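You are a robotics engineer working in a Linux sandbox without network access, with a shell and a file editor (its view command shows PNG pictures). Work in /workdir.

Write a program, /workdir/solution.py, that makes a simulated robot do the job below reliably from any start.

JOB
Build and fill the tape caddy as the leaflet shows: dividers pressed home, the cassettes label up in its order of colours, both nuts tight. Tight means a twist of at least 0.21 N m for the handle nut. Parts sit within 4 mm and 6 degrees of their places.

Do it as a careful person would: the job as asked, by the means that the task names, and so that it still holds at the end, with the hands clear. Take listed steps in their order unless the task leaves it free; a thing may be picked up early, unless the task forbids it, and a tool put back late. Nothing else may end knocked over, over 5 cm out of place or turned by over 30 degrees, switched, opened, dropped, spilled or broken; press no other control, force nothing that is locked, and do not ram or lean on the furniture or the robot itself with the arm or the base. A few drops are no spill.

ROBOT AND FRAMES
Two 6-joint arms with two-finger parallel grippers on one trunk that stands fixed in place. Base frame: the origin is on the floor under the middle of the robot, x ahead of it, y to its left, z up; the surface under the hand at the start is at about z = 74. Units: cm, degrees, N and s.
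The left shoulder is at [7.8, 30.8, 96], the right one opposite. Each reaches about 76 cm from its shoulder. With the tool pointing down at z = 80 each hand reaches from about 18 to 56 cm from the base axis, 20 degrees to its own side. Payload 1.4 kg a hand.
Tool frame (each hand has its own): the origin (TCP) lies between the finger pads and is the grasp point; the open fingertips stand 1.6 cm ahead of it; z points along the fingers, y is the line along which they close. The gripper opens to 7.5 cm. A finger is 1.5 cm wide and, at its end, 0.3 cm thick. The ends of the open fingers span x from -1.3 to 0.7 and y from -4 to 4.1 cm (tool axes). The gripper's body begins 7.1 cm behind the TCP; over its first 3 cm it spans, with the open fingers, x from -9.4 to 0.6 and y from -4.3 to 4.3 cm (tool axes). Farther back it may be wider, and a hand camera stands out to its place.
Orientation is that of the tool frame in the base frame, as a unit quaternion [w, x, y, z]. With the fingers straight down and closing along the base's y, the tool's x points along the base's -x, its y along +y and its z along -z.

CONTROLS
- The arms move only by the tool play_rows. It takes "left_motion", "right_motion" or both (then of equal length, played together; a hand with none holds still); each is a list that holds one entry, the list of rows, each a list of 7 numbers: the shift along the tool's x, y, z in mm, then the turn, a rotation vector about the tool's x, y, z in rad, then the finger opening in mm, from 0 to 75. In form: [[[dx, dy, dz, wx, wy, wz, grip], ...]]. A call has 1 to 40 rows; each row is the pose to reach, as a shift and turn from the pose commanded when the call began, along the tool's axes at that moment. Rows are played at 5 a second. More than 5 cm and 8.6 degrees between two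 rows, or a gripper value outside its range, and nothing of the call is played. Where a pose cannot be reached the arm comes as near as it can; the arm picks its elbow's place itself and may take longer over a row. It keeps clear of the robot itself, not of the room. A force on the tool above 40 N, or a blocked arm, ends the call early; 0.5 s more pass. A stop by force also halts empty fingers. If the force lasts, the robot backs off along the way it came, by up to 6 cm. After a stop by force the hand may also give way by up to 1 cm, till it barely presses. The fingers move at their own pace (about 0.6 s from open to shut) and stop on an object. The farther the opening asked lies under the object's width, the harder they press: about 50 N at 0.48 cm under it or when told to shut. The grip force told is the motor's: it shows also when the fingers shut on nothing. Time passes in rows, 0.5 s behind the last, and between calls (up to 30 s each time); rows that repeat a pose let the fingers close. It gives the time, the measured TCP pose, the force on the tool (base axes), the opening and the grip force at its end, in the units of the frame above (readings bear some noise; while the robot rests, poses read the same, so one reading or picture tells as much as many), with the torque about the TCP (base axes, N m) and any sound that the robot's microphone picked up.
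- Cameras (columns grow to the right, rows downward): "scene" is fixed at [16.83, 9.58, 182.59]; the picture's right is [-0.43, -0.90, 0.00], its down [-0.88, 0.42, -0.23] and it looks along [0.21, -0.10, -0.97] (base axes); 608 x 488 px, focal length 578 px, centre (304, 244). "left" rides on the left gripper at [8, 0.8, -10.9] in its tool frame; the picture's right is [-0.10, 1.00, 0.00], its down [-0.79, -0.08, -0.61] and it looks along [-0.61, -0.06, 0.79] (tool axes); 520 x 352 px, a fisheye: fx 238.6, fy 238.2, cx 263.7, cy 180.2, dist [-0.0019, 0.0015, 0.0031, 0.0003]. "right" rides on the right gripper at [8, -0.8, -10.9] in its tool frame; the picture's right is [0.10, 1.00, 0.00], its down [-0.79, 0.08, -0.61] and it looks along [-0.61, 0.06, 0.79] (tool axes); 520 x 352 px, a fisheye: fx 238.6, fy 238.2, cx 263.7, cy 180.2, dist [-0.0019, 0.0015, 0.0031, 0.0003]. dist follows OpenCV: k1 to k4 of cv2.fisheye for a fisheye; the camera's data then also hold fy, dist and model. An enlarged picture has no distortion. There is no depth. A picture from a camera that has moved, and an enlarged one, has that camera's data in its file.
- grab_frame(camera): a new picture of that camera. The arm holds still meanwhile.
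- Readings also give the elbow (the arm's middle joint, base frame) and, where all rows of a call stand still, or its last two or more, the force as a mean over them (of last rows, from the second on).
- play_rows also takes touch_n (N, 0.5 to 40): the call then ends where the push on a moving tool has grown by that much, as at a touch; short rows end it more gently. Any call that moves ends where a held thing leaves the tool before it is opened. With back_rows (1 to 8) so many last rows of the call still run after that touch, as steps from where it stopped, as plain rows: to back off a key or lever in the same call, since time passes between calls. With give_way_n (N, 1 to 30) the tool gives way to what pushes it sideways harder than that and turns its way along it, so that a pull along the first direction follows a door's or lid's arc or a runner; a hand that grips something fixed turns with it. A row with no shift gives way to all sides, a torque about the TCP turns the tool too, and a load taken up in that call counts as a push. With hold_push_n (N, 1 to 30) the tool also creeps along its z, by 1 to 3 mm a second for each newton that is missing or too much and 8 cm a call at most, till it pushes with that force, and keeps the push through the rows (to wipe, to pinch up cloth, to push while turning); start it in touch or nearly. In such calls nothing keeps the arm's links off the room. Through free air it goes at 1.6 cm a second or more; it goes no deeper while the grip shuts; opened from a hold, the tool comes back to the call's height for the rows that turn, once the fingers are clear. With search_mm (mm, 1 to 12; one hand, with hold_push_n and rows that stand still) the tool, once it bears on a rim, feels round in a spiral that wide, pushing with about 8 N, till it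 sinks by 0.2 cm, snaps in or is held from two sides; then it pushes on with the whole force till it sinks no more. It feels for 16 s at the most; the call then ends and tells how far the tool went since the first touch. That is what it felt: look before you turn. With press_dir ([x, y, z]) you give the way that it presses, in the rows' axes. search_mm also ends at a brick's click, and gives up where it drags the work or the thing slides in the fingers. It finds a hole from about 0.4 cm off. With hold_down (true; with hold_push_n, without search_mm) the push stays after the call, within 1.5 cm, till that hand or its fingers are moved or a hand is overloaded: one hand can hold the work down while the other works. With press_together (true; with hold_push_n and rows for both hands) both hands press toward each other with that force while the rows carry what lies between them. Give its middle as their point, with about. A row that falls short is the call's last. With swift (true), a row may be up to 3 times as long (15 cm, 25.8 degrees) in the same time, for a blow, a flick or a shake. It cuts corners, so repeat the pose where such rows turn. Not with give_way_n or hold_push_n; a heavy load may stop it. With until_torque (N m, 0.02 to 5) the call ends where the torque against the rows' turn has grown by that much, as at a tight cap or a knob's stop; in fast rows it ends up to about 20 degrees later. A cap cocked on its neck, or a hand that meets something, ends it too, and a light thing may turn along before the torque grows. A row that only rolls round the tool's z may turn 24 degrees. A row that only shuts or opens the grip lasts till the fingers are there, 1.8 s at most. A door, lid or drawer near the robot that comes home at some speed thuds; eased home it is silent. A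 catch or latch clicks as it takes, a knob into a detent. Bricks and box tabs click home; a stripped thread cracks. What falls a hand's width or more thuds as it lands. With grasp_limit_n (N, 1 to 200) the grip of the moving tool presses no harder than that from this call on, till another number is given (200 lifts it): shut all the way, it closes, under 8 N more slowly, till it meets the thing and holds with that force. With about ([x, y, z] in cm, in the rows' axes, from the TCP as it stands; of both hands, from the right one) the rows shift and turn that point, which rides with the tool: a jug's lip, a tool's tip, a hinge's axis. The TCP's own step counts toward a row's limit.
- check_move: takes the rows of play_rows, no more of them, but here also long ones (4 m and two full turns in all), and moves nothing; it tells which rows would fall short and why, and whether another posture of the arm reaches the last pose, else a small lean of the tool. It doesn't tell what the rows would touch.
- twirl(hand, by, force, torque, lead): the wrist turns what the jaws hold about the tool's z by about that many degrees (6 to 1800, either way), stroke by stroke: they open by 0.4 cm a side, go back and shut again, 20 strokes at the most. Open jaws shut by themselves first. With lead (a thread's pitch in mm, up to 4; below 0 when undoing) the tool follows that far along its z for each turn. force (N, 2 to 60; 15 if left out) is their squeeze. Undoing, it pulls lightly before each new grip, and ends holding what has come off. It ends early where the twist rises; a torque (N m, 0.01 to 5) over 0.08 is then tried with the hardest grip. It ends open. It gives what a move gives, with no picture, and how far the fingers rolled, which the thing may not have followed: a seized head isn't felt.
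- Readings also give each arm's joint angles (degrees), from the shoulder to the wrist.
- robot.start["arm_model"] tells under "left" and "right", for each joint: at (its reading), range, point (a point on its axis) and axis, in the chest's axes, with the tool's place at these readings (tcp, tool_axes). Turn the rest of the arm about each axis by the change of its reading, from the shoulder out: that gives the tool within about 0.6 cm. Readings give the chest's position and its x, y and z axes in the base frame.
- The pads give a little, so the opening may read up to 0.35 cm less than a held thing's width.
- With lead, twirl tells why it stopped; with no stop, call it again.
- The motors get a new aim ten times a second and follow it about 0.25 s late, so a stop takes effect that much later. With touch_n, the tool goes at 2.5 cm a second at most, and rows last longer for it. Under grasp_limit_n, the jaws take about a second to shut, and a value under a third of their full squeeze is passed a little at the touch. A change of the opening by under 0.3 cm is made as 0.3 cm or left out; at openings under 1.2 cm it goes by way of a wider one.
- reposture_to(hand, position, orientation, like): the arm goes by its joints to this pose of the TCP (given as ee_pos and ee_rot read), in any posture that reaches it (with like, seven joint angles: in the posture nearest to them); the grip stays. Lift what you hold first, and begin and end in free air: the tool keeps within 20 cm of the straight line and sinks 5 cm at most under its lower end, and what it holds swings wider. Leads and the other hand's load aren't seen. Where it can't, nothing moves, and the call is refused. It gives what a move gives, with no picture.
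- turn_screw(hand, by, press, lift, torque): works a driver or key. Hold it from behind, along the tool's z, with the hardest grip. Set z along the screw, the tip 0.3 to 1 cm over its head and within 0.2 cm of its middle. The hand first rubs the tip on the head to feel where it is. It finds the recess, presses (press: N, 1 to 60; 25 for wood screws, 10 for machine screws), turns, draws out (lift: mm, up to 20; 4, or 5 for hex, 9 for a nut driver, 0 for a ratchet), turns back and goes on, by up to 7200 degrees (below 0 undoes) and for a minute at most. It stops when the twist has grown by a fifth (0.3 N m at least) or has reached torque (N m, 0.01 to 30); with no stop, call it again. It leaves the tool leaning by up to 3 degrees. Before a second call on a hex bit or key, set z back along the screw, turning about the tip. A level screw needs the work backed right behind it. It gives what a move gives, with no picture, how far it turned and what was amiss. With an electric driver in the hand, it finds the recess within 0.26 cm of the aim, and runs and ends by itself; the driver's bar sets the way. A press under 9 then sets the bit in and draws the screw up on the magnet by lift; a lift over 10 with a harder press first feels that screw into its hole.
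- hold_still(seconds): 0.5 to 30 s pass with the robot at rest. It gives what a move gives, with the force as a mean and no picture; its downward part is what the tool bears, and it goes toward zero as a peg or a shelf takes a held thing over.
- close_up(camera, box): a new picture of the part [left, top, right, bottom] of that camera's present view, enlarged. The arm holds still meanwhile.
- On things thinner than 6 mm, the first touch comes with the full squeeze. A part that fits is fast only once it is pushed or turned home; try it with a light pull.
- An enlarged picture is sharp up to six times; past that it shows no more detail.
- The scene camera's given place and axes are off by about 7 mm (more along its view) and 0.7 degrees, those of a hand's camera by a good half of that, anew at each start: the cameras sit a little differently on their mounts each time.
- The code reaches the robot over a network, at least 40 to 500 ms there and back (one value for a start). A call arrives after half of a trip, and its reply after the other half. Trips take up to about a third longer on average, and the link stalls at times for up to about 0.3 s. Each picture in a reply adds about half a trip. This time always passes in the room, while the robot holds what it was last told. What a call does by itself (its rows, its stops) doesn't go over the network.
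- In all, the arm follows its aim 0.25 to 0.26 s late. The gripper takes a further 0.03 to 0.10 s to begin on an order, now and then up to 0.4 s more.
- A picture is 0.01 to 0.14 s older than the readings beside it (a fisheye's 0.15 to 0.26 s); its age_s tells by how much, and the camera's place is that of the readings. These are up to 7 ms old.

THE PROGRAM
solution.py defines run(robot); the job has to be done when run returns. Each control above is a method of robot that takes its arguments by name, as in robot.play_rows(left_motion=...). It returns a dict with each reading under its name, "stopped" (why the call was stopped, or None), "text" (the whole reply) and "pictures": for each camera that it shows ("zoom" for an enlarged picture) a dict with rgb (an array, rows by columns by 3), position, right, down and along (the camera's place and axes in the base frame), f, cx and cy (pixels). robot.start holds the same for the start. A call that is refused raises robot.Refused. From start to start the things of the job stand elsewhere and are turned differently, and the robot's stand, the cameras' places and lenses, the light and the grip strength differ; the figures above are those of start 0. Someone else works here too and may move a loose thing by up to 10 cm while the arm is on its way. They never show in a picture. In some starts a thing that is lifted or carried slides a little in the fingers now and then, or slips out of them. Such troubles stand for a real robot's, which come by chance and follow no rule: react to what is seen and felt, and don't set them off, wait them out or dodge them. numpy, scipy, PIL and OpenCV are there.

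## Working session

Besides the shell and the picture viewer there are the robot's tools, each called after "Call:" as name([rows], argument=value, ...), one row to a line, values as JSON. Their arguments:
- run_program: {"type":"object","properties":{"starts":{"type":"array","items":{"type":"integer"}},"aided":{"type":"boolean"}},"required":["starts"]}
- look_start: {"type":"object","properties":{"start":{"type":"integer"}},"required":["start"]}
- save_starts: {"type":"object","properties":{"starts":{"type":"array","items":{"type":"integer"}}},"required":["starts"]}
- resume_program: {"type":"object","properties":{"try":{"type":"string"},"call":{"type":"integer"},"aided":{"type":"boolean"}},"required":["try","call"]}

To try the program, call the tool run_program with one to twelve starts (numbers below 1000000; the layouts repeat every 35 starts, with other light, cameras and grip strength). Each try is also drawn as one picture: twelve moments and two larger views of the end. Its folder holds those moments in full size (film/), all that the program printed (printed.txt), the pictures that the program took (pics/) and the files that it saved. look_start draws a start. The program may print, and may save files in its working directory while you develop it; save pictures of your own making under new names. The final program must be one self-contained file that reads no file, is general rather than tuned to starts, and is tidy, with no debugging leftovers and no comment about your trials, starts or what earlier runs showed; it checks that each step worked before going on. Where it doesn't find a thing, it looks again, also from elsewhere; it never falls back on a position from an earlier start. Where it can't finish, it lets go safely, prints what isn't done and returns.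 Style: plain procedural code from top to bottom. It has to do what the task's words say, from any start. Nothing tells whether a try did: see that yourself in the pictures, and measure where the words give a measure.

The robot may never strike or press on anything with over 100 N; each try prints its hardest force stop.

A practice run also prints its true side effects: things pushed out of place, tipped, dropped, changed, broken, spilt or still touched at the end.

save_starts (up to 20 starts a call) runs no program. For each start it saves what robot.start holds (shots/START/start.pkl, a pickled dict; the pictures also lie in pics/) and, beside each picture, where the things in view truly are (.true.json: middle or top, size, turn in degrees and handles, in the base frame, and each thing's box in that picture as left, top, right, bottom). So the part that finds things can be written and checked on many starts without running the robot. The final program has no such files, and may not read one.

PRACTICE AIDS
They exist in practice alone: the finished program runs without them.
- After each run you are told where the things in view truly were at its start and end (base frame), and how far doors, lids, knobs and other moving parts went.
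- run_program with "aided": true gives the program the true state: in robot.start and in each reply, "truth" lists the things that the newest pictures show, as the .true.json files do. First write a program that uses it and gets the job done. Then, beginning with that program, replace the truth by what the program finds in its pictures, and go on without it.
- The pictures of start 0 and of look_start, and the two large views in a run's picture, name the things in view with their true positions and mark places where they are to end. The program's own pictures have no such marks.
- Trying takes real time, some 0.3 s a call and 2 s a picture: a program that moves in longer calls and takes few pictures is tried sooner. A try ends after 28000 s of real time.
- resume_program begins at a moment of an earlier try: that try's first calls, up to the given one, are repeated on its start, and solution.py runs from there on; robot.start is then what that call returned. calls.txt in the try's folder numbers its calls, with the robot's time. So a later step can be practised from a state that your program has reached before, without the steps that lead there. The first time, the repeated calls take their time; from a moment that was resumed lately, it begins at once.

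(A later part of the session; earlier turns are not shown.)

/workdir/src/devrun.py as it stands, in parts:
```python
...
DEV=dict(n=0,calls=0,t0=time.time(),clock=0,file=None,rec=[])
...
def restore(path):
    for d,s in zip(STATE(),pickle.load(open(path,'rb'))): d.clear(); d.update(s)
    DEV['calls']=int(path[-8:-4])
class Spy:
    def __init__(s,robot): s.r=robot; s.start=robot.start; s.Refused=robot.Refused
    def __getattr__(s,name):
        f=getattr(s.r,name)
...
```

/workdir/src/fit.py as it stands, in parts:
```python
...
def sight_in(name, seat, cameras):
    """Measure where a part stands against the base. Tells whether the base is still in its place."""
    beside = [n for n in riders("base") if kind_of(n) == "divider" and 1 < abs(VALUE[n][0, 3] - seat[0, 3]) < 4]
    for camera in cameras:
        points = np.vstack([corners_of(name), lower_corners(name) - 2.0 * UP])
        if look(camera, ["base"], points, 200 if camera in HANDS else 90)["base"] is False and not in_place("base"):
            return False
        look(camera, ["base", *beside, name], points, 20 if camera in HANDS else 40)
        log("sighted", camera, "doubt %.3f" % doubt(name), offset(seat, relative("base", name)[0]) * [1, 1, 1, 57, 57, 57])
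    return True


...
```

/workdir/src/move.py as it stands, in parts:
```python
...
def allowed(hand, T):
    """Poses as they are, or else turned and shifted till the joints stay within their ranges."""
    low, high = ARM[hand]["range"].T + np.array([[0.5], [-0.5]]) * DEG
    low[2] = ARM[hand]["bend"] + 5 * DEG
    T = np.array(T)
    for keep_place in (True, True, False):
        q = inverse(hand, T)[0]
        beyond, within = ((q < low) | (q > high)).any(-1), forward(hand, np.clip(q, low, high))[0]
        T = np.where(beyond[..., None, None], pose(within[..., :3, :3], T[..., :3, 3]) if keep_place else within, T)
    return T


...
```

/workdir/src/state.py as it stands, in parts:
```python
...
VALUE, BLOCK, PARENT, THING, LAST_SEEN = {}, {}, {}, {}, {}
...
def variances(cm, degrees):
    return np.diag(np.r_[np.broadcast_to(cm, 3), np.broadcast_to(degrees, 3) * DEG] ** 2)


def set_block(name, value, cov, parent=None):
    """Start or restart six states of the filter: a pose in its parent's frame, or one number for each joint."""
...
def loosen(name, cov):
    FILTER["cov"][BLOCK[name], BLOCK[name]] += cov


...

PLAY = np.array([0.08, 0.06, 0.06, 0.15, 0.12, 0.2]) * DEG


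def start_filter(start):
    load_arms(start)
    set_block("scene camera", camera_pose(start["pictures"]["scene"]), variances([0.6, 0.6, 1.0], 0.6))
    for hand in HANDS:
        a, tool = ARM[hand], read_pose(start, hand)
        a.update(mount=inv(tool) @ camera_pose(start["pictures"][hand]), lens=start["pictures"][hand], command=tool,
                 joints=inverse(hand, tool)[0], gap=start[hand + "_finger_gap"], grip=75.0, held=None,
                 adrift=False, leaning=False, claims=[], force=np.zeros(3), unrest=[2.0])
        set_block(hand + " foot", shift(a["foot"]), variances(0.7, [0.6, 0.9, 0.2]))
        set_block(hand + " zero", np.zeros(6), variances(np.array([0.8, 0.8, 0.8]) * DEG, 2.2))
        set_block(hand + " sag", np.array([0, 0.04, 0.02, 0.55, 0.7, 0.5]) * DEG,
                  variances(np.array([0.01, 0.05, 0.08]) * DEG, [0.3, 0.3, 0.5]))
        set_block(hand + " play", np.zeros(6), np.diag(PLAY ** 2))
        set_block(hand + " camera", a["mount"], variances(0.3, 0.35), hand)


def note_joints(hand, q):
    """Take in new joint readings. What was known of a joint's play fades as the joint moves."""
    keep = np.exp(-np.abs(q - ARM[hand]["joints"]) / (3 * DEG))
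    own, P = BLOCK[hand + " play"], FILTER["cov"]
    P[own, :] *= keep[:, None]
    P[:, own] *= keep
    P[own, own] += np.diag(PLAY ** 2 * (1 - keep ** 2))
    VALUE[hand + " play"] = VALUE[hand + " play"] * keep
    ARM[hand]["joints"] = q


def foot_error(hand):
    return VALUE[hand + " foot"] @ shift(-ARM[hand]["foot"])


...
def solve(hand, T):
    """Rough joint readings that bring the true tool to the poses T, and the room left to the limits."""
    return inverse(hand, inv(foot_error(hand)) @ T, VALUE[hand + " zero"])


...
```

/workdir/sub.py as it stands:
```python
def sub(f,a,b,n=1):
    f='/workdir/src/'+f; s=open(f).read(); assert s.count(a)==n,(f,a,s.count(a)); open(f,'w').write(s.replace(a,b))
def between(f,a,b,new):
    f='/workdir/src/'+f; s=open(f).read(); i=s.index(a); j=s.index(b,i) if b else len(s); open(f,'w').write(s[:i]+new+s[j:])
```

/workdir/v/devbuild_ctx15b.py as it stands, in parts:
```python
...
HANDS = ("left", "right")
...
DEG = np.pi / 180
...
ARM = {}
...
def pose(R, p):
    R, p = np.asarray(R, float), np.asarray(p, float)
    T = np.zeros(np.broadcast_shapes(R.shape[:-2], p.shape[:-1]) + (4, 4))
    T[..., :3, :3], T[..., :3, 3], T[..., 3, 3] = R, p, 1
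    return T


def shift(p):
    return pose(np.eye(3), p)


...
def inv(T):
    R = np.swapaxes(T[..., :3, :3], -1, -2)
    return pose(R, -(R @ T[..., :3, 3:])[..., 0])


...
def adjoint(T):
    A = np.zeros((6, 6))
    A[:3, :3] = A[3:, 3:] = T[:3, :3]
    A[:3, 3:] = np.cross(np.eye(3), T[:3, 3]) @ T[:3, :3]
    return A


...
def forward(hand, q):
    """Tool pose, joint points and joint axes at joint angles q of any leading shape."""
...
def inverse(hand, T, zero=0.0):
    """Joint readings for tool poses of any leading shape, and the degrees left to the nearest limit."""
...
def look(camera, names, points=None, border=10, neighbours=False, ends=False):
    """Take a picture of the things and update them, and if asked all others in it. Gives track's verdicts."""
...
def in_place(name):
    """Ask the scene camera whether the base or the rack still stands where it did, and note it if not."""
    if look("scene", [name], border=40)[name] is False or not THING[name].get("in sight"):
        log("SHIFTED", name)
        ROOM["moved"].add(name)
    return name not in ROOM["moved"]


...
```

```bash
cd /workdir && sed -n 1,95p src/kin.py; cat src/plan.py src/goal.py; grep -n "foot_error\|inverse(" src/{kin,state,cam,shapes,parts,track,look,find,move,plan,goal,survey,act,fit,screw,drag,job}.py
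```

```text
"""Builds and fills the tape caddy.

One Kalman filter holds the arms' calibration and the pose of every part. Pictures are matched against
solid models of the parts, a planner finds grasps and regrasps, and each step is checked and retried.
Units: cm, radians unless named otherwise, N.
"""
from contextlib import suppress
from functools import lru_cache

import cv2
import numpy as np
from scipy.optimize import linear_sum_assignment
from scipy.spatial import ConvexHull
from scipy.spatial.transform import Rotation

HANDS = ("left", "right")
TABLE = 74.0
DEG = np.pi / 180
AHEAD, UP = np.array([1.0, 0.0, 0.0]), np.array([0.0, 0.0, 1.0])
ARM = {}
RANDOM = np.random.default_rng(0)


# ---------------------------------------------------------------- poses and arm kinematics

def rot(v):
    return cv2.Rodrigues(np.asarray(v, float).reshape(3, 1))[0]


def rotvec(R):
    return Rotation.from_matrix(R).as_rotvec()


def unit(v):
    return v / (np.linalg.norm(v, axis=-1, keepdims=True) + 1e-12)


def pose(R, p):
    R, p = np.asarray(R, float), np.asarray(p, float)
    T = np.zeros(np.broadcast_shapes(R.shape[:-2], p.shape[:-1]) + (4, 4))
    T[..., :3, :3], T[..., :3, 3], T[..., 3, 3] = R, p, 1
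    return T


def shift(p):
    return pose(np.eye(3), p)


def up(height):
    return shift(np.multiply.outer(height, UP))


def spin(angle):
    c, s = np.cos(angle), np.sin(angle)
    entries = np.stack(np.broadcast_arrays(c, -s, 0, s, c, 0, 0, 0, 1), -1)
    return pose(entries.reshape(np.shape(c) + (3, 3)), 0 * UP)


def about(point, angle):
    """A turn about the plumb line through a point."""
    return shift(point) @ spin(angle) @ shift(-np.asarray(point))


FLIP = np.diag([1.0, -1.0, -1.0, 1.0])


def inv(T):
    R = np.swapaxes(T[..., :3, :3], -1, -2)
    return pose(R, -(R @ T[..., :3, 3:])[..., 0])


def apply(T, P):
    return np.asarray(P, float) @ T[:3, :3].T + T[:3, 3]


def moved(T, d):
    """T shifted by d[:3] and turned by d[3:], both in its own axes."""
    return T @ pose(rot(d[3:]), d[:3])


def offset(T0, T):
    d = inv(T0) @ T
    return np.r_[d[:3, 3], rotvec(d[:3, :3])]


def adjoint(T):
    A = np.zeros((6, 6))
    A[:3, :3] = A[3:, 3:] = T[:3, :3]
    A[:3, 3:] = np.cross(np.eye(3), T[:3, 3]) @ T[:3, :3]
    return A


def read_pose(reply, hand):
    w, x, y, z = reply[hand + "_ee_rot"]
    return pose(Rotation.from_quat([x, y, z, w]).as_matrix(), reply[hand + "_ee_pos"])


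# ---------------------------------------------------------------- choosing grasps and regrasps

PAD = np.array([(x, 0, z, 0) for z in np.arange(1.45, -1.6, -0.3)
                for x in np.arange(0.45, -0.7 - 0.85 * (1.6 - z), -0.3)])
PICK_PATH = [shift(h * UP) for h in (0, 1.5, 3.5)]


@lru_cache(None)
def grasps(kind):
    """Tool poses in a part's frame, with the width to grip and a cost for each."""
    half, found, angles = np.array(SIZE[kind]) / 2, [], np.arange(72) * 5 * DEG
    palm = np.array([(x, 0, -5.6, 0) for x in range(-9, 2)])
    for i in ([1] if kind in ROUND else np.flatnonzero(half < 3.5)):
        plane = [(i + 1) % 3, (i + 2) % 3]
        face = dict(nut=np.array([0.5, 0.7]), bottle=np.array([1.5, 0.7])).get(kind, half[plane])
        spots = [np.linspace(-1, 1, min(2 * int(h / 1.6) + 3, 9)) * (h - min(0.9, 0.5 * h)) for h in face]
        spots = dict(nut=[(0, 0.15, 0.3, 0.5, -0.15, -0.3, -0.45, -0.62), (-0.4, -0.2, 0, 0.2, 0.4)],
                     bottle=[(-0.8, 0, 0.7), (0,)]).get(kind, spots)
        for sign in ((1,) if kind in ROUND else (1, -1)):
            R = np.zeros((72, 3, 3))
            R[:, i, 1], R[:, plane, 2] = sign, np.column_stack([np.cos(angles), np.sin(angles)])
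            R[:, :, 0] = np.cross(R[:, :, 1], R[:, :, 2])
            for centre in np.stack(np.meshgrid(*spots), -1).reshape(-1, 2) @ np.eye(3)[plane]:
                T = pose(R, centre - R[:, :, 2])
                pads = place_balls(T, PAD)[..., :3]
                inside = (np.abs(pads[..., plane]) < face).all(-1)
                area = 0.09 * inside.sum(1)
                middle = (pads * inside[..., None]).sum(1) / np.maximum(inside.sum(1), 1)[:, None]
                cost = 0.35 / np.maximum(area, 0.3) + 0.03 * np.linalg.norm(middle, axis=1) + 0.25 * (area > 5)
                cost += 0.6 * (half[i] > 3.2) + (1.5 * np.abs(middle[:, 0]) if kind in ROUND else 0)
                ok = (area > 0.55) & (box_gap(place_balls(T, palm)[..., :3], np.eye(4), half).min(1) > 0.3)
                if kind == "nut":
                    ok, T = ok & (centre[2] * R[:, 2, 2] <= 0), up(0.25) @ T
                found += [(g, 2 * half[i], c) for g, c in zip(T[ok], cost[ok])]
    return tuple(np.array(v) for v in zip(*found))


def opening_for(kind, width):
    return np.minimum(width + (0.9 if kind == "cassette" else 1.4), 7.5)


@lru_cache(None)
def rests(kind):
    """The ways a part may be put down on the table: its pose, a cost for how easily it tips or rolls, and the grasps
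    that keep the fingers level and the gripper off the table."""
    half, G, found = np.array(SIZE[kind]) / 2, grasps(kind)[0], []
    turns = [(0, 0, 0), (0, 90, 0), (0, -90, 0), (180, 0, 0), (90, 0, 0), (-90, 0, 0)]
    for R in [rot(np.radians(turn)) for turn in turns[:dict(bottle=3, nut=4).get(kind, 6)]]:
        extent = np.abs(R) @ half
        T = pose(R, UP * (TABLE + extent[2]))
        ok = (np.abs((T @ G)[:, 2, 1]) < 0.1) & ((T @ G)[:, 2, 2] < 0.1)
        ok[ok] = clearance(place_balls(T @ G[ok], hand_balls("left", 3.0)), []) > 0.17
        if extent[2] / extent[:2].min() < 6.5:
            found.append((T, 0.04 * extent[2] / extent[:2].min() + 0.4 * (kind in ROUND and abs(R[2, 2]) < 0.5), ok))
    return found


def reach_cost(hand, T, path):
    """A cost for tool poses from the room in the arm's joints along a path; infinite where there is none."""
    room = np.min([solve(hand, step @ T)[1] for step in path], 0)
    cost = 0.5 * np.clip(1 - room / 16, 0, 1) ** 2 + 0.15 * (1 + T[..., 2, 2]) + 0.6 * (room < 4)
    return np.where(room > 1.5, cost, np.inf)


def crowd_cost(hand, T, opening, path, boxes):
    """A cost for tool poses from how near the gripper and the arm come to other things along a path."""
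    gap = np.full(len(T), 1.5)
    for step in path:
        for width in np.unique(opening):
            some = np.flatnonzero((opening == width) & (gap > 0.17))
            there = step @ T[some]
            balls = [place_balls(there, hand_balls(hand, width)), arm_balls(hand, solve(hand, there)[0])[..., :5, :]]
            gap[some] = np.minimum(gap[some], clearance(np.concatenate(balls, -2), boxes, 1.5))
    return np.where(gap > 0.17, 0.25 * (1 - gap / 1.5) + 0.06 / np.maximum(gap, 0.1), np.inf)


def can_pick(name, boxes):
    """Whether either hand could pick a part up from between these boxes."""
    kind = THING[name]["kind"]
    G, width, _ = grasps(kind)
    for turn in range(0, 360, 15 if kind in ROUND else 360):
        T = where(name) @ spin(turn * DEG) @ G
        for hand in HANDS:
            some = (np.abs(T[:, 2, 1]) < 0.5) & (T[:, 2, 2] < 0.25) & (reach_cost(hand, T, PICK_PATH[::2]) < 0.7)
            if np.any(crowd_cost(hand, T[some], opening_for(kind, width[some]), PICK_PATH, boxes) < 0.45):
                return True
    return False


def free_spots(kind, boxes, count):
    """Places on the table, spread out, with the most room round them."""
    x, y = np.meshgrid(np.arange(24, 62, 1.5), np.arange(-48, 48, 1.5))
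    P = np.column_stack([x.ravel(), y.ravel(), np.full(x.size, TABLE + 0.5)])
    room = np.min([box_gap(P, T, half) for T, half in boxes], 0)
    near, far = np.sort([np.hypot(*(P - ARM[hand]["foot"])[:, :2].T) for hand in HANDS], 0)
    need = min(max(SIZE[kind][:2]) / 2, 5)
    score = np.minimum(room, 11) - 0.4 * np.maximum(near - 42, 0) - 0.04 * np.maximum(far - 48, 0)
    score[(room < need + 1.5) | (table_margin(P) < need + 2)] = -np.inf
    spots = []
    for k in range(count):
        best = np.argmax(score - 0.5 * np.maximum(far - 48, 0) * (k % 3 == 1))
        if np.isfinite(score[best]):
            spots.append(P[best] * [1, 1, 0])
            score -= 6 * np.exp(-np.sum((P - P[best]) ** 2, 1) / 7.0 ** 2)
            score[best] = -np.inf
    return spots


def table_poses(kind, boxes, count):
    """Poses in which a part could be put down: (pose, cost, usable grasps, number of the place)."""
    found = []
    for spot in free_spots(kind, boxes, count):
        near = [(T, half) for T, half in boxes if box_gap(spot + TABLE * UP, T, half) < max(SIZE[kind]) + 2]
        for rest, toll, usable in rests(kind):
            T = shift(spot) @ spin(np.arange(0, 360, 20) * DEG) @ rest
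            P = place_balls(T, part_balls(kind))[..., :3]
            room = np.min([table_margin(P).min(1)] + [box_gap(P, *block).min(1) for block in near], 0)
            found += [(t, toll, usable, len(found) + k * (kind not in ROUND or abs(rest[2, 2]) < 0.5))
                      for k, t in enumerate(T[room > 1.3])]
    return found


def plan_transfer(name, goals, path, liking=None, without=(), spots=9, whim=0.0):
    """The cheapest chain of picks and puts that brings a part to one of the goal poses, where the hand follows
    the path. Gives a list of steps (hand, pose picked at, grasp, width, pose put at)."""
    kind, holder = THING[name]["kind"], PARENT[name]
    boxes, (G, width, own) = obstacles([name, *without]), grasps(kind)
    own = own + whim * RANDOM.random(len(own))
    starts = [where(name) @ spin(a * DEG) for a in range(0, 360, 15 if kind in ROUND else 360)]
    if holder in HANDS:
        G, width, own = np.r_[G, [inv(VALUE[name])]], np.r_[width, THING[name]["width"]], np.r_[own, 0]
        starts = starts[:1]
    places, n = starts + list(goals), len(G)
    ends, group = len(places), [0] * len(starts) + [1] * len(goals)

    def costs(T, some, steps):
        return np.concatenate([reach_cost(hand, T @ G[some], steps) + own[some] + 0.5 for hand in HANDS], -1)

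    def check(k, columns, row):
        """Add to a place's costs what its surroundings ask."""
        for h, hand in enumerate(HANDS):
            some = np.flatnonzero((columns // n == h) & np.isfinite(row))
            g, at_goal = columns[some] % n, group[k] == 1
            row[some] += crowd_cost(hand, places[k] @ G[g], opening_for(kind, width[g]),
                                    path if at_goal else PICK_PATH, boxes)
            row[some] += liking(places[k], G[g]) if liking and at_goal else 0

    def cheapest(M):
        at, stages, best = np.where(np.equal(group, 0), 0.0, np.inf), [], (np.inf, [])
        for _ in range(4):
            picked = (at[:, None] + M).min(0)
            placed = (picked + M).min(1)
            stages.append((at, picked, placed))
            k = np.argmin(np.where(np.equal(group, 1), placed, np.inf))
            if group[k] == 1 and placed[k] < best[0]:
                best = (placed[k], [])
                for step in range(len(stages) - 1, -1, -1):
                    g = np.argmin(stages[step][1] + M[k])
                    source = np.argmin(stages[step][0] + M[:, g])
                    best[1].insert(0, (source, g, k))
                    k = np.argmin(np.where(np.equal(group, group[source]), stages[step - 1][2], np.inf))
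            at = np.full(max(group) + 1, np.inf)
            np.minimum.at(at, group, placed)
            at[:2] = np.inf
            at = at[group]
            if at.min() + 1.4 > best[0]:
                break
        return best

    columns, M = np.arange(2 * n), np.full((ends, 2 * n), np.inf, np.float32)
    for k, T in enumerate(places):
        some = np.flatnonzero((np.abs((T @ G)[:, 2, 1]) < 0.5) & ((T @ G)[:, 2, 2] < 0.25))
        if k == 0 and holder in HANDS:
            M[0, HANDS.index(holder) * n + n - 1] = 0
            continue
        if group[k] and not spots:
            some = some[np.isfinite(M[:len(starts)].min(0).reshape(2, n).min(0)[some])]
        M[k, np.r_[some, some + n]] = costs(T, some, path if group[k] else PICK_PATH[::2])
        check(k, columns, M[k])
    total, chain = cheapest(M)
    first, last = M[:len(starts)].min(0), M[len(starts):].min(0)
    if total > 3.4 and spots and np.isfinite(first.min() + last.min()):
        staged, rng = table_poses(kind, boxes, spots), np.random.default_rng(0)
        usable = {id(u): np.r_[u, True][:n] for _, _, u, _ in staged}
        wanted = np.zeros(n, bool)
        for u in usable.values():
            for cost in (*first.reshape(2, n), *last.reshape(2, n), own):
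                order = np.argsort(np.where(u, cost + 0.4 * rng.random(n), np.inf))[:22]
                wanted[order[np.isfinite(cost[order])]] = True
        some = np.flatnonzero(wanted | (first.reshape(2, n).min(0) == 0))
        columns = np.r_[some, some + n]
        M = np.vstack([M[:, columns], np.full((len(staged), len(columns)), np.inf, np.float32)])
        places, group = places + [p[0] for p in staged], group + [2 + p[3] for p in staged]
        for key, u in usable.items():
            rows, inner = np.flatnonzero([id(p[2]) == key for p in staged]), np.flatnonzero(u[some])
            T = np.array(places)[ends + rows, None]
            cost = costs(T, some[inner], PICK_PATH[::2]) + staged[rows[0]][1] + 0.15
            cost[np.tile((np.abs((T @ G[some[inner]])[..., 2, 1]) > 0.35), 2)] = np.inf
            M[np.ix_(ends + rows, np.r_[inner, inner + len(some)])] = cost
        checked = set(range(ends))
        while True:
            total, chain = cheapest(M)
            doubtful = {k for step in chain for k in step[::2]} - checked
            if not doubtful:
                break
            for k in doubtful:
                check(k, columns, M[k])
            checked |= doubtful
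            if len(checked) > ends + 250:
                M[[k not in checked for k in range(len(M))]] = np.inf
    log("COST", total)
    return [(HANDS[columns[g] // n], places[a], G[columns[g] % n], width[columns[g] % n], places[b])
            for a, g, b in chain]


# ---------------------------------------------------------------- where the parts belong

SEATS_AT = dict(divider=[MIDDLE + PITCH * (k - 2.5) for k in range(6)], upright=RODS, handle=[MIDDLE], nut=RODS,
                cassette=[MIDDLE + PITCH * (k - 3) for k in range(7)], bottle=[RECESS])
SEAT = dict(divider=PLATE + 1.9, upright=PLATE + 5.25, cassette=PLATE + 3.45, handle=PLATE + 11.3,
            nut=ROD_TOP + 0.17, bottle=4.42)
ENTRY = dict(divider=1.1, upright=13.4, cassette=3.8, handle=2.9, nut=0.6, bottle=1.2)
HOVER = dict(divider=4.5, upright=15.0, cassette=8.0, handle=4.5, nut=2.6, bottle=4.0)


def loose_parts():
    return [name for name in THING if PARENT[name] is None and name not in FIXTURES]


def fitting_path(kind, seat):
    """The moves, from its seat, that a part makes on its way in."""
    path = [up(h) for h in np.unique([0, ENTRY[kind] / 2, ENTRY[kind] + 0.4, HOVER[kind]])]
    return path + [about(seat[:3, 3], -a * DEG) for a in (35, 70) if kind == "nut"]


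def plan_fitting(name, x, without=(), whim=0.0):
    """Plan how to bring a part to its seat at x along the base. There is no plan while a loose part lies there."""
    kind = THING[name]["kind"]
    seat = where("base") @ shift([x, 0, SEAT[kind]])
    in_way = [block for n in loose_parts() if n not in (name, *without) for block in blocks_of(n)]
    if clearance(place_balls(np.array(fitting_path(kind, seat)) @ seat, part_balls(kind)), in_way).min() < -0.1:
        return []
    goals = [seat @ spin(a * DEG) for a in range(0, 360, 15 if kind in ROUND else 180)]
    goals += [T @ FLIP for T in goals if kind == "handle"]

    def liking(T, G):
        """Hold a part by its thin sides, and one that must be pressed home where the push goes through it."""
        across = np.abs(G[:, 1 if kind == "handle" else 0, 1]) < 0.9
        return 2.0 * across * (kind not in ROUND) + 1.5 * (1 + (T @ G)[:, 2, 2]) * (1 if kind == "divider" else 0.3)

    return plan_transfer(name, goals, fitting_path(kind, seat), liking, without, whim=whim)
src/kin.py:133:def inverse(hand, T, zero=0.0):
src/state.py:43:                 joints=inverse(hand, tool)[0], gap=start[hand + "_finger_gap"], grip=75.0, held=None,
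src/state.py:64:def foot_error(hand):
src/state.py:83:    screws = adjoint(foot_error(name)) @ np.vstack([np.cross(points, axes).T, axes.T])
src/state.py:87:    return foot_error(name) @ T, J
src/state.py:115:    return inverse(hand, inv(foot_error(hand)) @ T, VALUE[hand + " zero"])
src/state.py:119:    q = inverse(hand, inv(foot_error(hand)) @ T)[0]
src/parts.py:135:    points = apply(foot_error(hand), np.stack(points, -2))
src/look.py:24:        note_joints(camera, inverse(camera, camera_pose(pic) @ inv(ARM[camera]["mount"]))[0])
src/move.py:55:    return foot_error(hand) @ forward(hand, q + VALUE[hand + " zero"])[0]
src/move.py:165:        note_joints(hand, inverse(hand, read_pose(reply, hand))[0])
src/move.py:191:        q = inverse(hand, T)[0]
src/move.py:203:                                           like=np.insert(np.degrees(inverse(hand, T)[0]), 2, 0).tolist()))
src/move.py:269:    chain = np.vstack([between(p, q, 0.25) for p, q in zip([inverse(hand, a["command"])[0]] + corners, corners)])
src/move.py:316:    lead = inverse(hand, ARM[hand]["command"])[0] - ARM[hand]["joints"]
```

```bash
cd /workdir && cat > e.py <<'E'
from sub import *
sub('state.py','''PLAY = np.array([0.08, 0.06, 0.06, 0.15, 0.12, 0.2]) * DEG
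''','''PLAY = np.array([0.08, 0.06, 0.06, 0.15, 0.12, 0.2]) * DEG
STRETCH = variances([1.4, 0.7, 0.5], [0.4, 0.5, 1.0])
''')
sub('state.py','''        set_block(hand + " play", np.zeros(6), np.diag(PLAY ** 2))
''','''        set_block(hand + " play", np.zeros(6), np.diag(PLAY ** 2))
        set_block(hand + " stretch", np.zeros(6), STRETCH)
''')
sub('state.py','''def note_joints(hand, q):''','''def stretch(hand, q):
    """How near the elbow is to straight, from 0 to 1. The error of the arm's readings changes with this."""
    return np.maximum(1 - (q[..., 2] - ARM[hand]["bend"]) / (48 * DEG), 0) ** 1.5


def note_joints(hand, q):''')
sub('state.py','''    ARM[hand]["joints"] = q


def foot_error(hand):
    return VALUE[hand + " foot"] @ shift(-ARM[hand]["foot"])
''','''    loosen(hand + " stretch", 0.1 * abs(stretch(hand, q) - stretch(hand, ARM[hand]["joints"])) * STRETCH)
    ARM[hand]["joints"] = q


def foot_error(hand, stretched=0.0):
    """The shift and turn of a whole arm against its readings."""
    d = np.multiply.outer(stretched, VALUE[hand + " stretch"])
    R = Rotation.from_rotvec(d[..., 3:].reshape(-1, 3)).as_matrix().reshape(d.shape[:-1] + (3, 3))
    return VALUE[hand + " foot"] @ pose(R, d[..., :3]) @ shift(-ARM[hand]["foot"])
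''')
sub('state.py','''    screws = adjoint(foot_error(name)) @ np.vstack([np.cross(points, axes).T, axes.T])
''','''    error = foot_error(name, stretch(name, q))
    screws = adjoint(error) @ np.vstack([np.cross(points, axes).T, axes.T])
''')
sub('state.py','''    return foot_error(name) @ T, J
''','''    J[:, BLOCK[name + " stretch"]] = adjoint(VALUE[name + " foot"]) * stretch(name, q)
    return error @ T, J
''')
sub('state.py','''    return inverse(hand, inv(foot_error(hand)) @ T, VALUE[hand + " zero"])


def solve_exactly(hand, T):
    q = inverse(hand, inv(foot_error(hand)) @ T)[0]
''','''    zero = VALUE[hand + " zero"]
    q, room = map(np.array, inverse(hand, inv(foot_error(hand)) @ T, zero))
    far = (stretch(hand, q) > 0) & (room > -10)
    for _ in range(3 * far.any()):
        q[far], room[far] = inverse(hand, inv(foot_error(hand, stretch(hand, q[far]))) @ T[far], zero)
    return q, room


def solve_exactly(hand, T):
    q = solve(hand, T)[0] + VALUE[hand + " zero"]
''')
sub('move.py','''    return foot_error(hand) @ forward(hand, q + VALUE[hand + " zero"])[0]''','''    return foot_error(hand, stretch(hand, q)) @ forward(hand, q + VALUE[hand + " zero"])[0]''')
sub('move.py','''        beyond, within = ((q < low) | (q > high)).any(-1), forward(hand, np.clip(q, low, high))[0]
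''','''        drawn_in = q + np.maximum(low[2] - q[..., 2:3], 0) * [0, -0.5, 1, -0.5, 0, 0]
        beyond, within = ((q < low) | (q > high)).any(-1), forward(hand, np.clip(drawn_in, low, high))[0]
''')
sub('fit.py','''        if look(camera, ["base"], points, 200 if camera in HANDS else 90)["base"] is False and not in_place("base"):
            return False
''','''        if look(camera, ["base"], points, 200 if camera in HANDS else 90)["base"] is False:
            if not in_place("base"):
                return False
            if camera in HANDS:
                loosen(camera + " stretch", STRETCH)
''')
sub('devrun.py','''    DEV['calls']=int(path[-8:-4])
''','''    DEV['calls']=int(path[-8:-4])
    for h in HANDS:
        if h+' stretch' not in VALUE: set_block(h+' stretch',np.zeros(6),STRETCH)
''')
E
python e.py; cat dev.py | head -30; ./rng.sh 043_start26 0 200 checkpoint 200 | head -120
```

```text
import sys,pickle,json,os,time
MODS='kin state cam shapes parts track look find move plan goal survey act fit screw drag job'.split()+os.environ.get('MORE','').split()
for _m in MODS:
    exec(compile(open(os.environ.get('SRC','/workdir/src')+f'/{_m}.py').read(),f'/workdir/src/{_m}.py','exec'))
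np.set_printoptions(precision=3,suppress=True,linewidth=200)
def shot(s): return pickle.load(open(f'/workdir/shots/{s}/start.pkl','rb'))
def bgr(pic,scale=1): return cv2.resize(np.ascontiguousarray(pic['rgb'][...,::-1]),None,fx=scale,fy=scale,interpolation=cv2.INTER_CUBIC if scale>=1 else cv2.INTER_AREA)
def dots(im,uv,scale=1,col=(0,0,255),r=14):
    for u in uv: cv2.circle(im,(int(((u[0]+.5)*scale-.5)*16),int(((u[1]+.5)*scale-.5)*16)),r,col,-1,cv2.LINE_AA,4)
    return im
def draw(pic,names=None,scale=1,im=None,col=(0,0,255),step=7.0):
    if im is None: im=bgr(pic,scale)
    for n in names or THING:
        T=relative(pic['camera']+' camera',n)[0]
        m=edge_samples(pic,T,THING[n]['shape'],surroundings(pic,[n]),step)
        dots(im,project(pic,apply(T,m['X'])),scale,col)
    return im
def sheet(ims,out,cols=4):
    h=max(i.shape[0] for i in ims); w=max(i.shape[1] for i in ims)
    ims=[np.pad(i,((0,h-i.shape[0]),(0,w-i.shape[1]),(0,0))) for i in ims]
    while len(ims)%cols: ims.append(ims[0]*0)
    cv2.imwrite(out,np.vstack([np.hstack(ims[i:i+cols]) for i in range(0,len(ims),cols)]))
def truth_of(s):
    out=[]
    for c in ('scene','right','left'):
        for t in json.load(open(f'/workdir/shots/{s}/pics/000_{c}.true.json'))['things']:
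            if not any(t['centre']==o['centre'] for o in out): out.append(t)
    return out
exec(open('/workdir/src/devtruth.py').read())
def load_state(path='/workdir/v/state0.pkl'):
[3 7s 1] guesses leaflet []
[3 7s 1] guesses base []
[3 7s 1] guesses rack []
[3 7s 1] guesses handle []
[3 7s 1] guesses bottle []
[3 7s 2] guesses upright [(22.3, 0.71, [47.8, -56.7, 79.2], 0.03), (12.2, 0.38, [50.2, -55.8, 76.8], 0.03), (10.6, 0.33, [48.1, -56.0, 76.8], 0.03)]
[4 7s 2] guesses upright [(30.2, 0.91, [48.3, -56.5, 79.2], 0.03), (19.0, 0.58, [50.1, -55.6, 76.8], 0.03)]
[4 7s 2] marks upright 1 [0.99 0.17]
[4 7s 2] holes upright 1 1 0.897 [0.99 1.01] False True None
[4 7s 2] guesses upright []
[4 7s 2] guesses divider []
[4 7s 3] guesses nut []
[5 7s 3] guesses base []
[7 16s 3] guesses base [(336.6, 0.92, [51.0, -6.7, 74.0], 0.03), (333.1, 0.92, [50.9, -5.0, 74.0], 0.03), (333.0, 0.92, [50.8, -5.0, 74.0], 0.03)]
[8 16s 3] guesses base [(335.5, 0.92, [50.7, -6.0, 74.0], 0.03)]
[8 16s 3] marks base [0.61 0.93]
[10 20s 4] calibrate left 0.849 305 1.3 [ 0.38  0.96  0.11 -0.41 -0.18 -2.1 ]
[12 26s 4] calibrate left 0.812 261 3.43 [-0.36 -0.28 -0.24 -0.   -0.41 -0.24]
[14 33s 4] calibrate left 0.86 279 0.673 [ 0.3   0.03  0.23  0.44 -0.66  0.11]
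[16 36s 4] calibrate left 0.813 283 3.85 [-0.22  0.1   0.04 -0.    0.21  0.21]
[18 43s 4] calibrate left 0.835 346 3.61 [-0.12  0.02 -0.07  0.22  0.35  0.16]
[18 43s 4] mount left 0.983 [-0.2  -0.27 13.53] [-0.24 -0.45 13.54]
[20 45s 5] calibrate right 0.922 308 4.14 [-0.03  0.5   0.14  0.32 -0.08 -0.06]
[22 50s 5] calibrate right 0.838 278 5.97 [ 0.53 -0.34 -0.27  0.43  0.31 -0.24]
[24 57s 5] calibrate right 0.841 308 0.921 [ 0.07  0.02  0.09  0.12 -0.12 -0.18]
[26 64s 5] calibrate right 0.853 252 3.39 [ 0.08 -0.12 -0.15  0.05 -0.32  0.08]
[28 71s 5] calibrate right 0.811 286 0.892 [-0.01  0.09  0.08  0.03  0.08 -0.05]
[28 71s 5] mount right 1 [ 0.18  0.29 12.92] [ 0.2   0.07 13.09]
[29 71s 6] guesses leaflet []
[33 83s 6] guesses leaflet [(3137.9, 0.78, [98.0, 1.3, 87.2], 0.03), (2929.4, 0.75, [98.3, -1.9, 87.2], 0.03), (2256.2, 0.57, [82.3, -3.2, 87.2], 0.03)]
[34 83s 6] guesses leaflet [(3079.0, 0.76, [99.0, 1.4, 87.2], 0.03)]
[34 83s 6] marks leaflet [0.43]
[35 83s 7] guesses leaflet [(3094.2, 0.77, [97.4, 1.2, 87.2], 0.03)]
[35 83s 7] marks leaflet [0.43]
[36 83s 7] guesses leaflet [(3067.0, 0.76, [98.9, 1.4, 87.2], 0.03)]
[36 83s 7] marks leaflet [0.43]
[38 88s 7] guesses leaflet [(2899.2, 0.75, [100.4, -8.1, 87.2], 0.03), (2587.9, 0.57, [94.4, -3.0, 87.2], 0.03), (2103.8, 0.47, [82.0, -6.0, 87.2], 0.03), (1792.5, 0.47, [77.3, 4.4, 87.2], 0.03)]
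[39 88s 7] guesses leaflet []
[39 88s 7] marks leaflet []
[40 88s 7] guesses leaflet []
[40 88s 7] marks leaflet []
[41 88s 8] guesses leaflet []
[41 88s 8] marks leaflet []
[42 88s 8] guesses leaflet []
[42 88s 8] marks leaflet []
[44 94s 8] guesses leaflet [(3245.1, 0.59, [93.5, -9.1, 87.2], 0.03), (2731.5, 0.51, [79.4, -11.3, 87.2], 0.03)]
[45 94s 8] guesses leaflet []
[45 94s 8] marks leaflet []
[46 94s 9] guesses leaflet []
[46 94s 9] marks leaflet []
[49 104s 9] guesses leaflet []
[51 107s 9] guesses leaflet []
[53 112s 10] guesses leaflet [(4356.2, 0.84, [98.2, -12.0, 87.2], 0.03), (4355.2, 0.83, [98.0, -12.1, 87.2], 0.03)]
[54 112s 10] guesses leaflet []
[54 112s 10] marks leaflet []
[56 116s 10] guesses leaflet [(949.3, 0.33, [99.8, 17.1, 87.2], 0.03)]
[57 116s 10] guesses leaflet [(1391.4, 0.34, [99.9, -6.1, 87.2], 0.03)]
[57 116s 11] marks leaflet [0.64]
[58 116s 11] guesses rack [(406.0, 0.71, [35.1, -34.1, 75.2], 0.03), (405.5, 0.71, [38.2, -35.6, 75.2], 0.03), (399.4, 0.7, [62.7, -35.6, 75.2], 0.03), (399.1, 0.71, [64.6, -35.3, 75.2], 0.03)]
[59 116s 12] guesses rack [(407.5, 0.71, [34.3, -35.5, 75.2], 0.03)]
[59 116s 12] marks rack [ 0. -0.  0.  0.  0.]
[60 116s 13] guesses rack [(407.7, 0.71, [38.0, -39.0, 75.2], 0.03)]
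[60 116s 14] marks rack [0. 0. 0. 0. 0.]
[61 116s 14] guesses rack [(402.5, 0.71, [54.6, -37.5, 75.2], 0.03)]
[61 116s 15] marks rack [ 0. -0.  0. -0.  0.]
[61 116s 15] guesses handle []
[61 116s 15] guesses bottle []
[61 116s 16] guesses upright []
[61 116s 16] guesses divider []
[61 116s 16] guesses nut [(2.2, 0.46, [48.9, -49.5, 75.4], 0.03)]
[62 116s 16] guesses nut []
[62 116s 16] marks nut 1 []
[64 128s 17] guesses rack [(269.2, 0.58, [77.7, 4.1, 75.2], 0.03), (226.9, 0.5, [80.8, 6.3, 75.2], 0.03), (201.9, 0.44, [80.1, -9.8, 75.2], 0.03), (188.9, 0.42, [80.4, -14.2, 75.2], 0.03)]
[65 128s 17] guesses rack [(275.4, 0.59, [77.9, 3.4, 75.2], 0.03)]
[65 128s 18] marks rack [0.14 0.2  0.16 0.18 0.17]
[66 128s 18] guesses rack [(275.2, 0.59, [77.8, 3.5, 75.2], 0.03)]
[66 128s 19] marks rack [0.15 0.15 0.15 0.11 0.17]
[67 128s 19] guesses rack [(192.7, 0.41, [78.7, -1.4, 75.2], 0.03)]
[67 128s 20] marks rack [0.18 0.18 0.21 0.19 0.21]
[68 128s 20] guesses rack [(138.1, 0.3, [80.3, -3.2, 75.2], 0.03)]
[68 128s 21] marks rack [0.22 0.22 0.2  0.23 0.19]
[68 128s 21] guesses handle [(49.7, 0.7, [37.0, -6.2, 74.8], 0.03), (37.0, 0.42, [82.0, -9.4, 75.3], 0.03), (36.8, 0.46, [82.7, -21.7, 75.3], 0.03), (32.9, 0.46, [83.4, -19.6, 74.8], 0.03)]
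[69 128s 22] guesses handle [(71.0, 0.99, [36.7, -5.9, 74.8], 0.03), (42.4, 0.93, [37.0, -6.1, 75.3], 0.03)]
[69 128s 22] marks handle [1.   0.46]
[69 128s 22] guesses bottle []
[69 128s 22] guesses upright [(43.0, 0.58, [81.5, -19.7, 76.8], 0.03), (41.7, 0.6, [79.7, -19.7, 76.8], 0.03), (39.8, 0.56, [78.7, -15.6, 76.8], 0.03), (29.3, 0.42, [77.8, 4.6, 76.8], 0.03)]
[70 128s 22] guesses upright [(40.1, 0.57, [79.2, -19.9, 76.8], 0.03), (22.5, 0.46, [85.2, -21.7, 75.0], 0.03)]
[70 128s 23] marks upright 2 [0.27 0.2 ]
[71 128s 23] guesses upright [(40.5, 0.57, [78.3, -15.3, 76.8], 0.03)]
[71 128s 23] marks upright 2 [0.26]
[72 128s 23] guesses upright [(23.7, 0.35, [77.4, 3.5, 76.8], 0.03)]
[72 128s 23] marks upright 2 [0.29]
[73 128s 23] guesses upright [(40.4, 0.58, [79.1, -19.5, 76.8], 0.03), (22.4, 0.46, [85.2, -21.7, 75.0], 0.03)]
[73 128s 23] marks upright 2 [0.29 0.14]
[73 128s 24] guesses divider [(20.0, 0.92, [47.2, -39.1, 74.7], 0.03), (18.9, 0.69, [81.8, -18.0, 75.9], 0.03), (18.9, 0.69, [81.7, -18.0, 75.9], 0.03), (18.1, 0.78, [60.1, -0.9, 74.7], 0.03)]
[74 128s 24] guesses divider [(21.7, 0.99, [47.1, -39.0, 74.7], 0.03), (16.4, 0.62, [46.8, -37.7, 75.9], 0.03), (10.0, 0.36, [46.3, -40.9, 77.0], 0.03)]
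[74 128s 24] marks divider 1 [0.68 0.3 ]
[75 128s 25] guesses divider [(17.1, 0.64, [81.5, -16.1, 75.9], 0.03), (15.9, 0.78, [83.6, -15.4, 74.7], 0.03), (15.0, 0.53, [78.4, -16.6, 77.0], 0.03)]
[75 128s 25] marks divider 1 [0.24 0.34]
[76 128s 25] guesses divider [(21.8, 0.93, [60.1, -0.9, 74.7], 0.03), (14.7, 0.7, [58.6, -1.3, 75.9], 0.03), (14.1, 0.66, [57.1, -1.5, 77.0], 0.03)]
[76 128s 25] marks divider 1 [1.   0.17]
[76 128s 25] guesses divider [(20.0, 0.92, [47.3, -39.0, 74.7], 0.03), (18.9, 0.69, [81.9, -17.9, 75.9], 0.03), (18.9, 0.69, [81.9, -17.9, 75.9], 0.03), (17.8, 0.65, [81.8, -14.4, 75.9], 0.03)]
[77 128s 26] guesses divider [(21.6, 0.99, [47.1, -39.0, 74.7], 0.03), (16.4, 0.62, [46.8, -37.7, 75.9], 0.03), (10.9, 0.41, [45.9, -39.7, 77.0], 0.03)]
[77 128s 26] marks divider 2 [0.68 0.26]
[78 128s 26] guesses divider [(17.5, 0.66, [81.9, -17.8, 75.9], 0.03), (16.0, 0.78, [83.4, -14.0, 74.7], 0.03), (15.4, 0.54, [77.6, -14.4, 77.0], 0.03)]
[78 128s 26] marks divider 2 [0.28 0.23]
[79 128s 26] guesses divider [(17.1, 0.64, [83.2, -18.1, 75.9], 0.03), (15.4, 0.75, [83.5, -14.7, 74.7], 0.03), (15.3, 0.54, [78.3, -12.7, 77.0], 0.03)]
[79 128s 26] marks divider 2 [0.25 0.31]
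[80 128s 27] guesses divider [(12.4, 0.46, [76.4, 2.7, 77.0], 0.03), (11.1, 0.41, [80.5, 4.4, 75.9], 0.03)]
[80 128s 27] marks divider 2 [0.23 0.24]
[80 128s 27] guesses nut [(7.0, 0.84, [84.4, 17.1, 75.4], 0.03), (7.0, 0.84, [84.9, 15.2, 75.4], 0.03), (7.0, 0.84, [84.8, 15.2, 75.4], 0.03), (7.0, 0.84, [83.4, 16.4, 75.4], 0.03)]
[81 128s 27] guesses nut [(7.0, 0.84, [84.3, 14.4, 75.4], 0.03), (5.9, 0.92, [78.7, 14.4, 74.8], 0.03)]
[81 128s 27] marks nut 1 [-0.   -0.02]
[82 128s 28] guesses nut [(6.7, 0.81, [81.2, -4.6, 75.4], 0.03), (5.8, 0.87, [77.5, -2.7, 74.8], 0.03)]
[82 128s 28] marks nut 1 [-0.   -0.02]
[83 128s 28] guesses nut [(6.9, 0.84, [78.9, 13.4, 75.4], 0.03), (6.1, 0.9, [73.8, 6.8, 74.8], 0.03)]
[83 128s 28] marks nut 1 [-0.    0.06]
[85 149s 29] guesses rack [(365.7, 0.67, [41.8, 26.8, 75.2], 0.03), (365.4, 0.67, [41.9, 26.9, 75.2], 0.03), (364.0, 0.67, [41.3, 26.9, 75.2], 0.03), (252.7, 0.46, [40.5, 26.7, 75.2], 0.03)]
[86 149s 29] guesses rack [(380.2, 0.7, [41.9, 25.9, 75.2], 0.03)]
[86 149s 29] marks rack [0.82 0.82 0.7  0.78 0.7 ]
```

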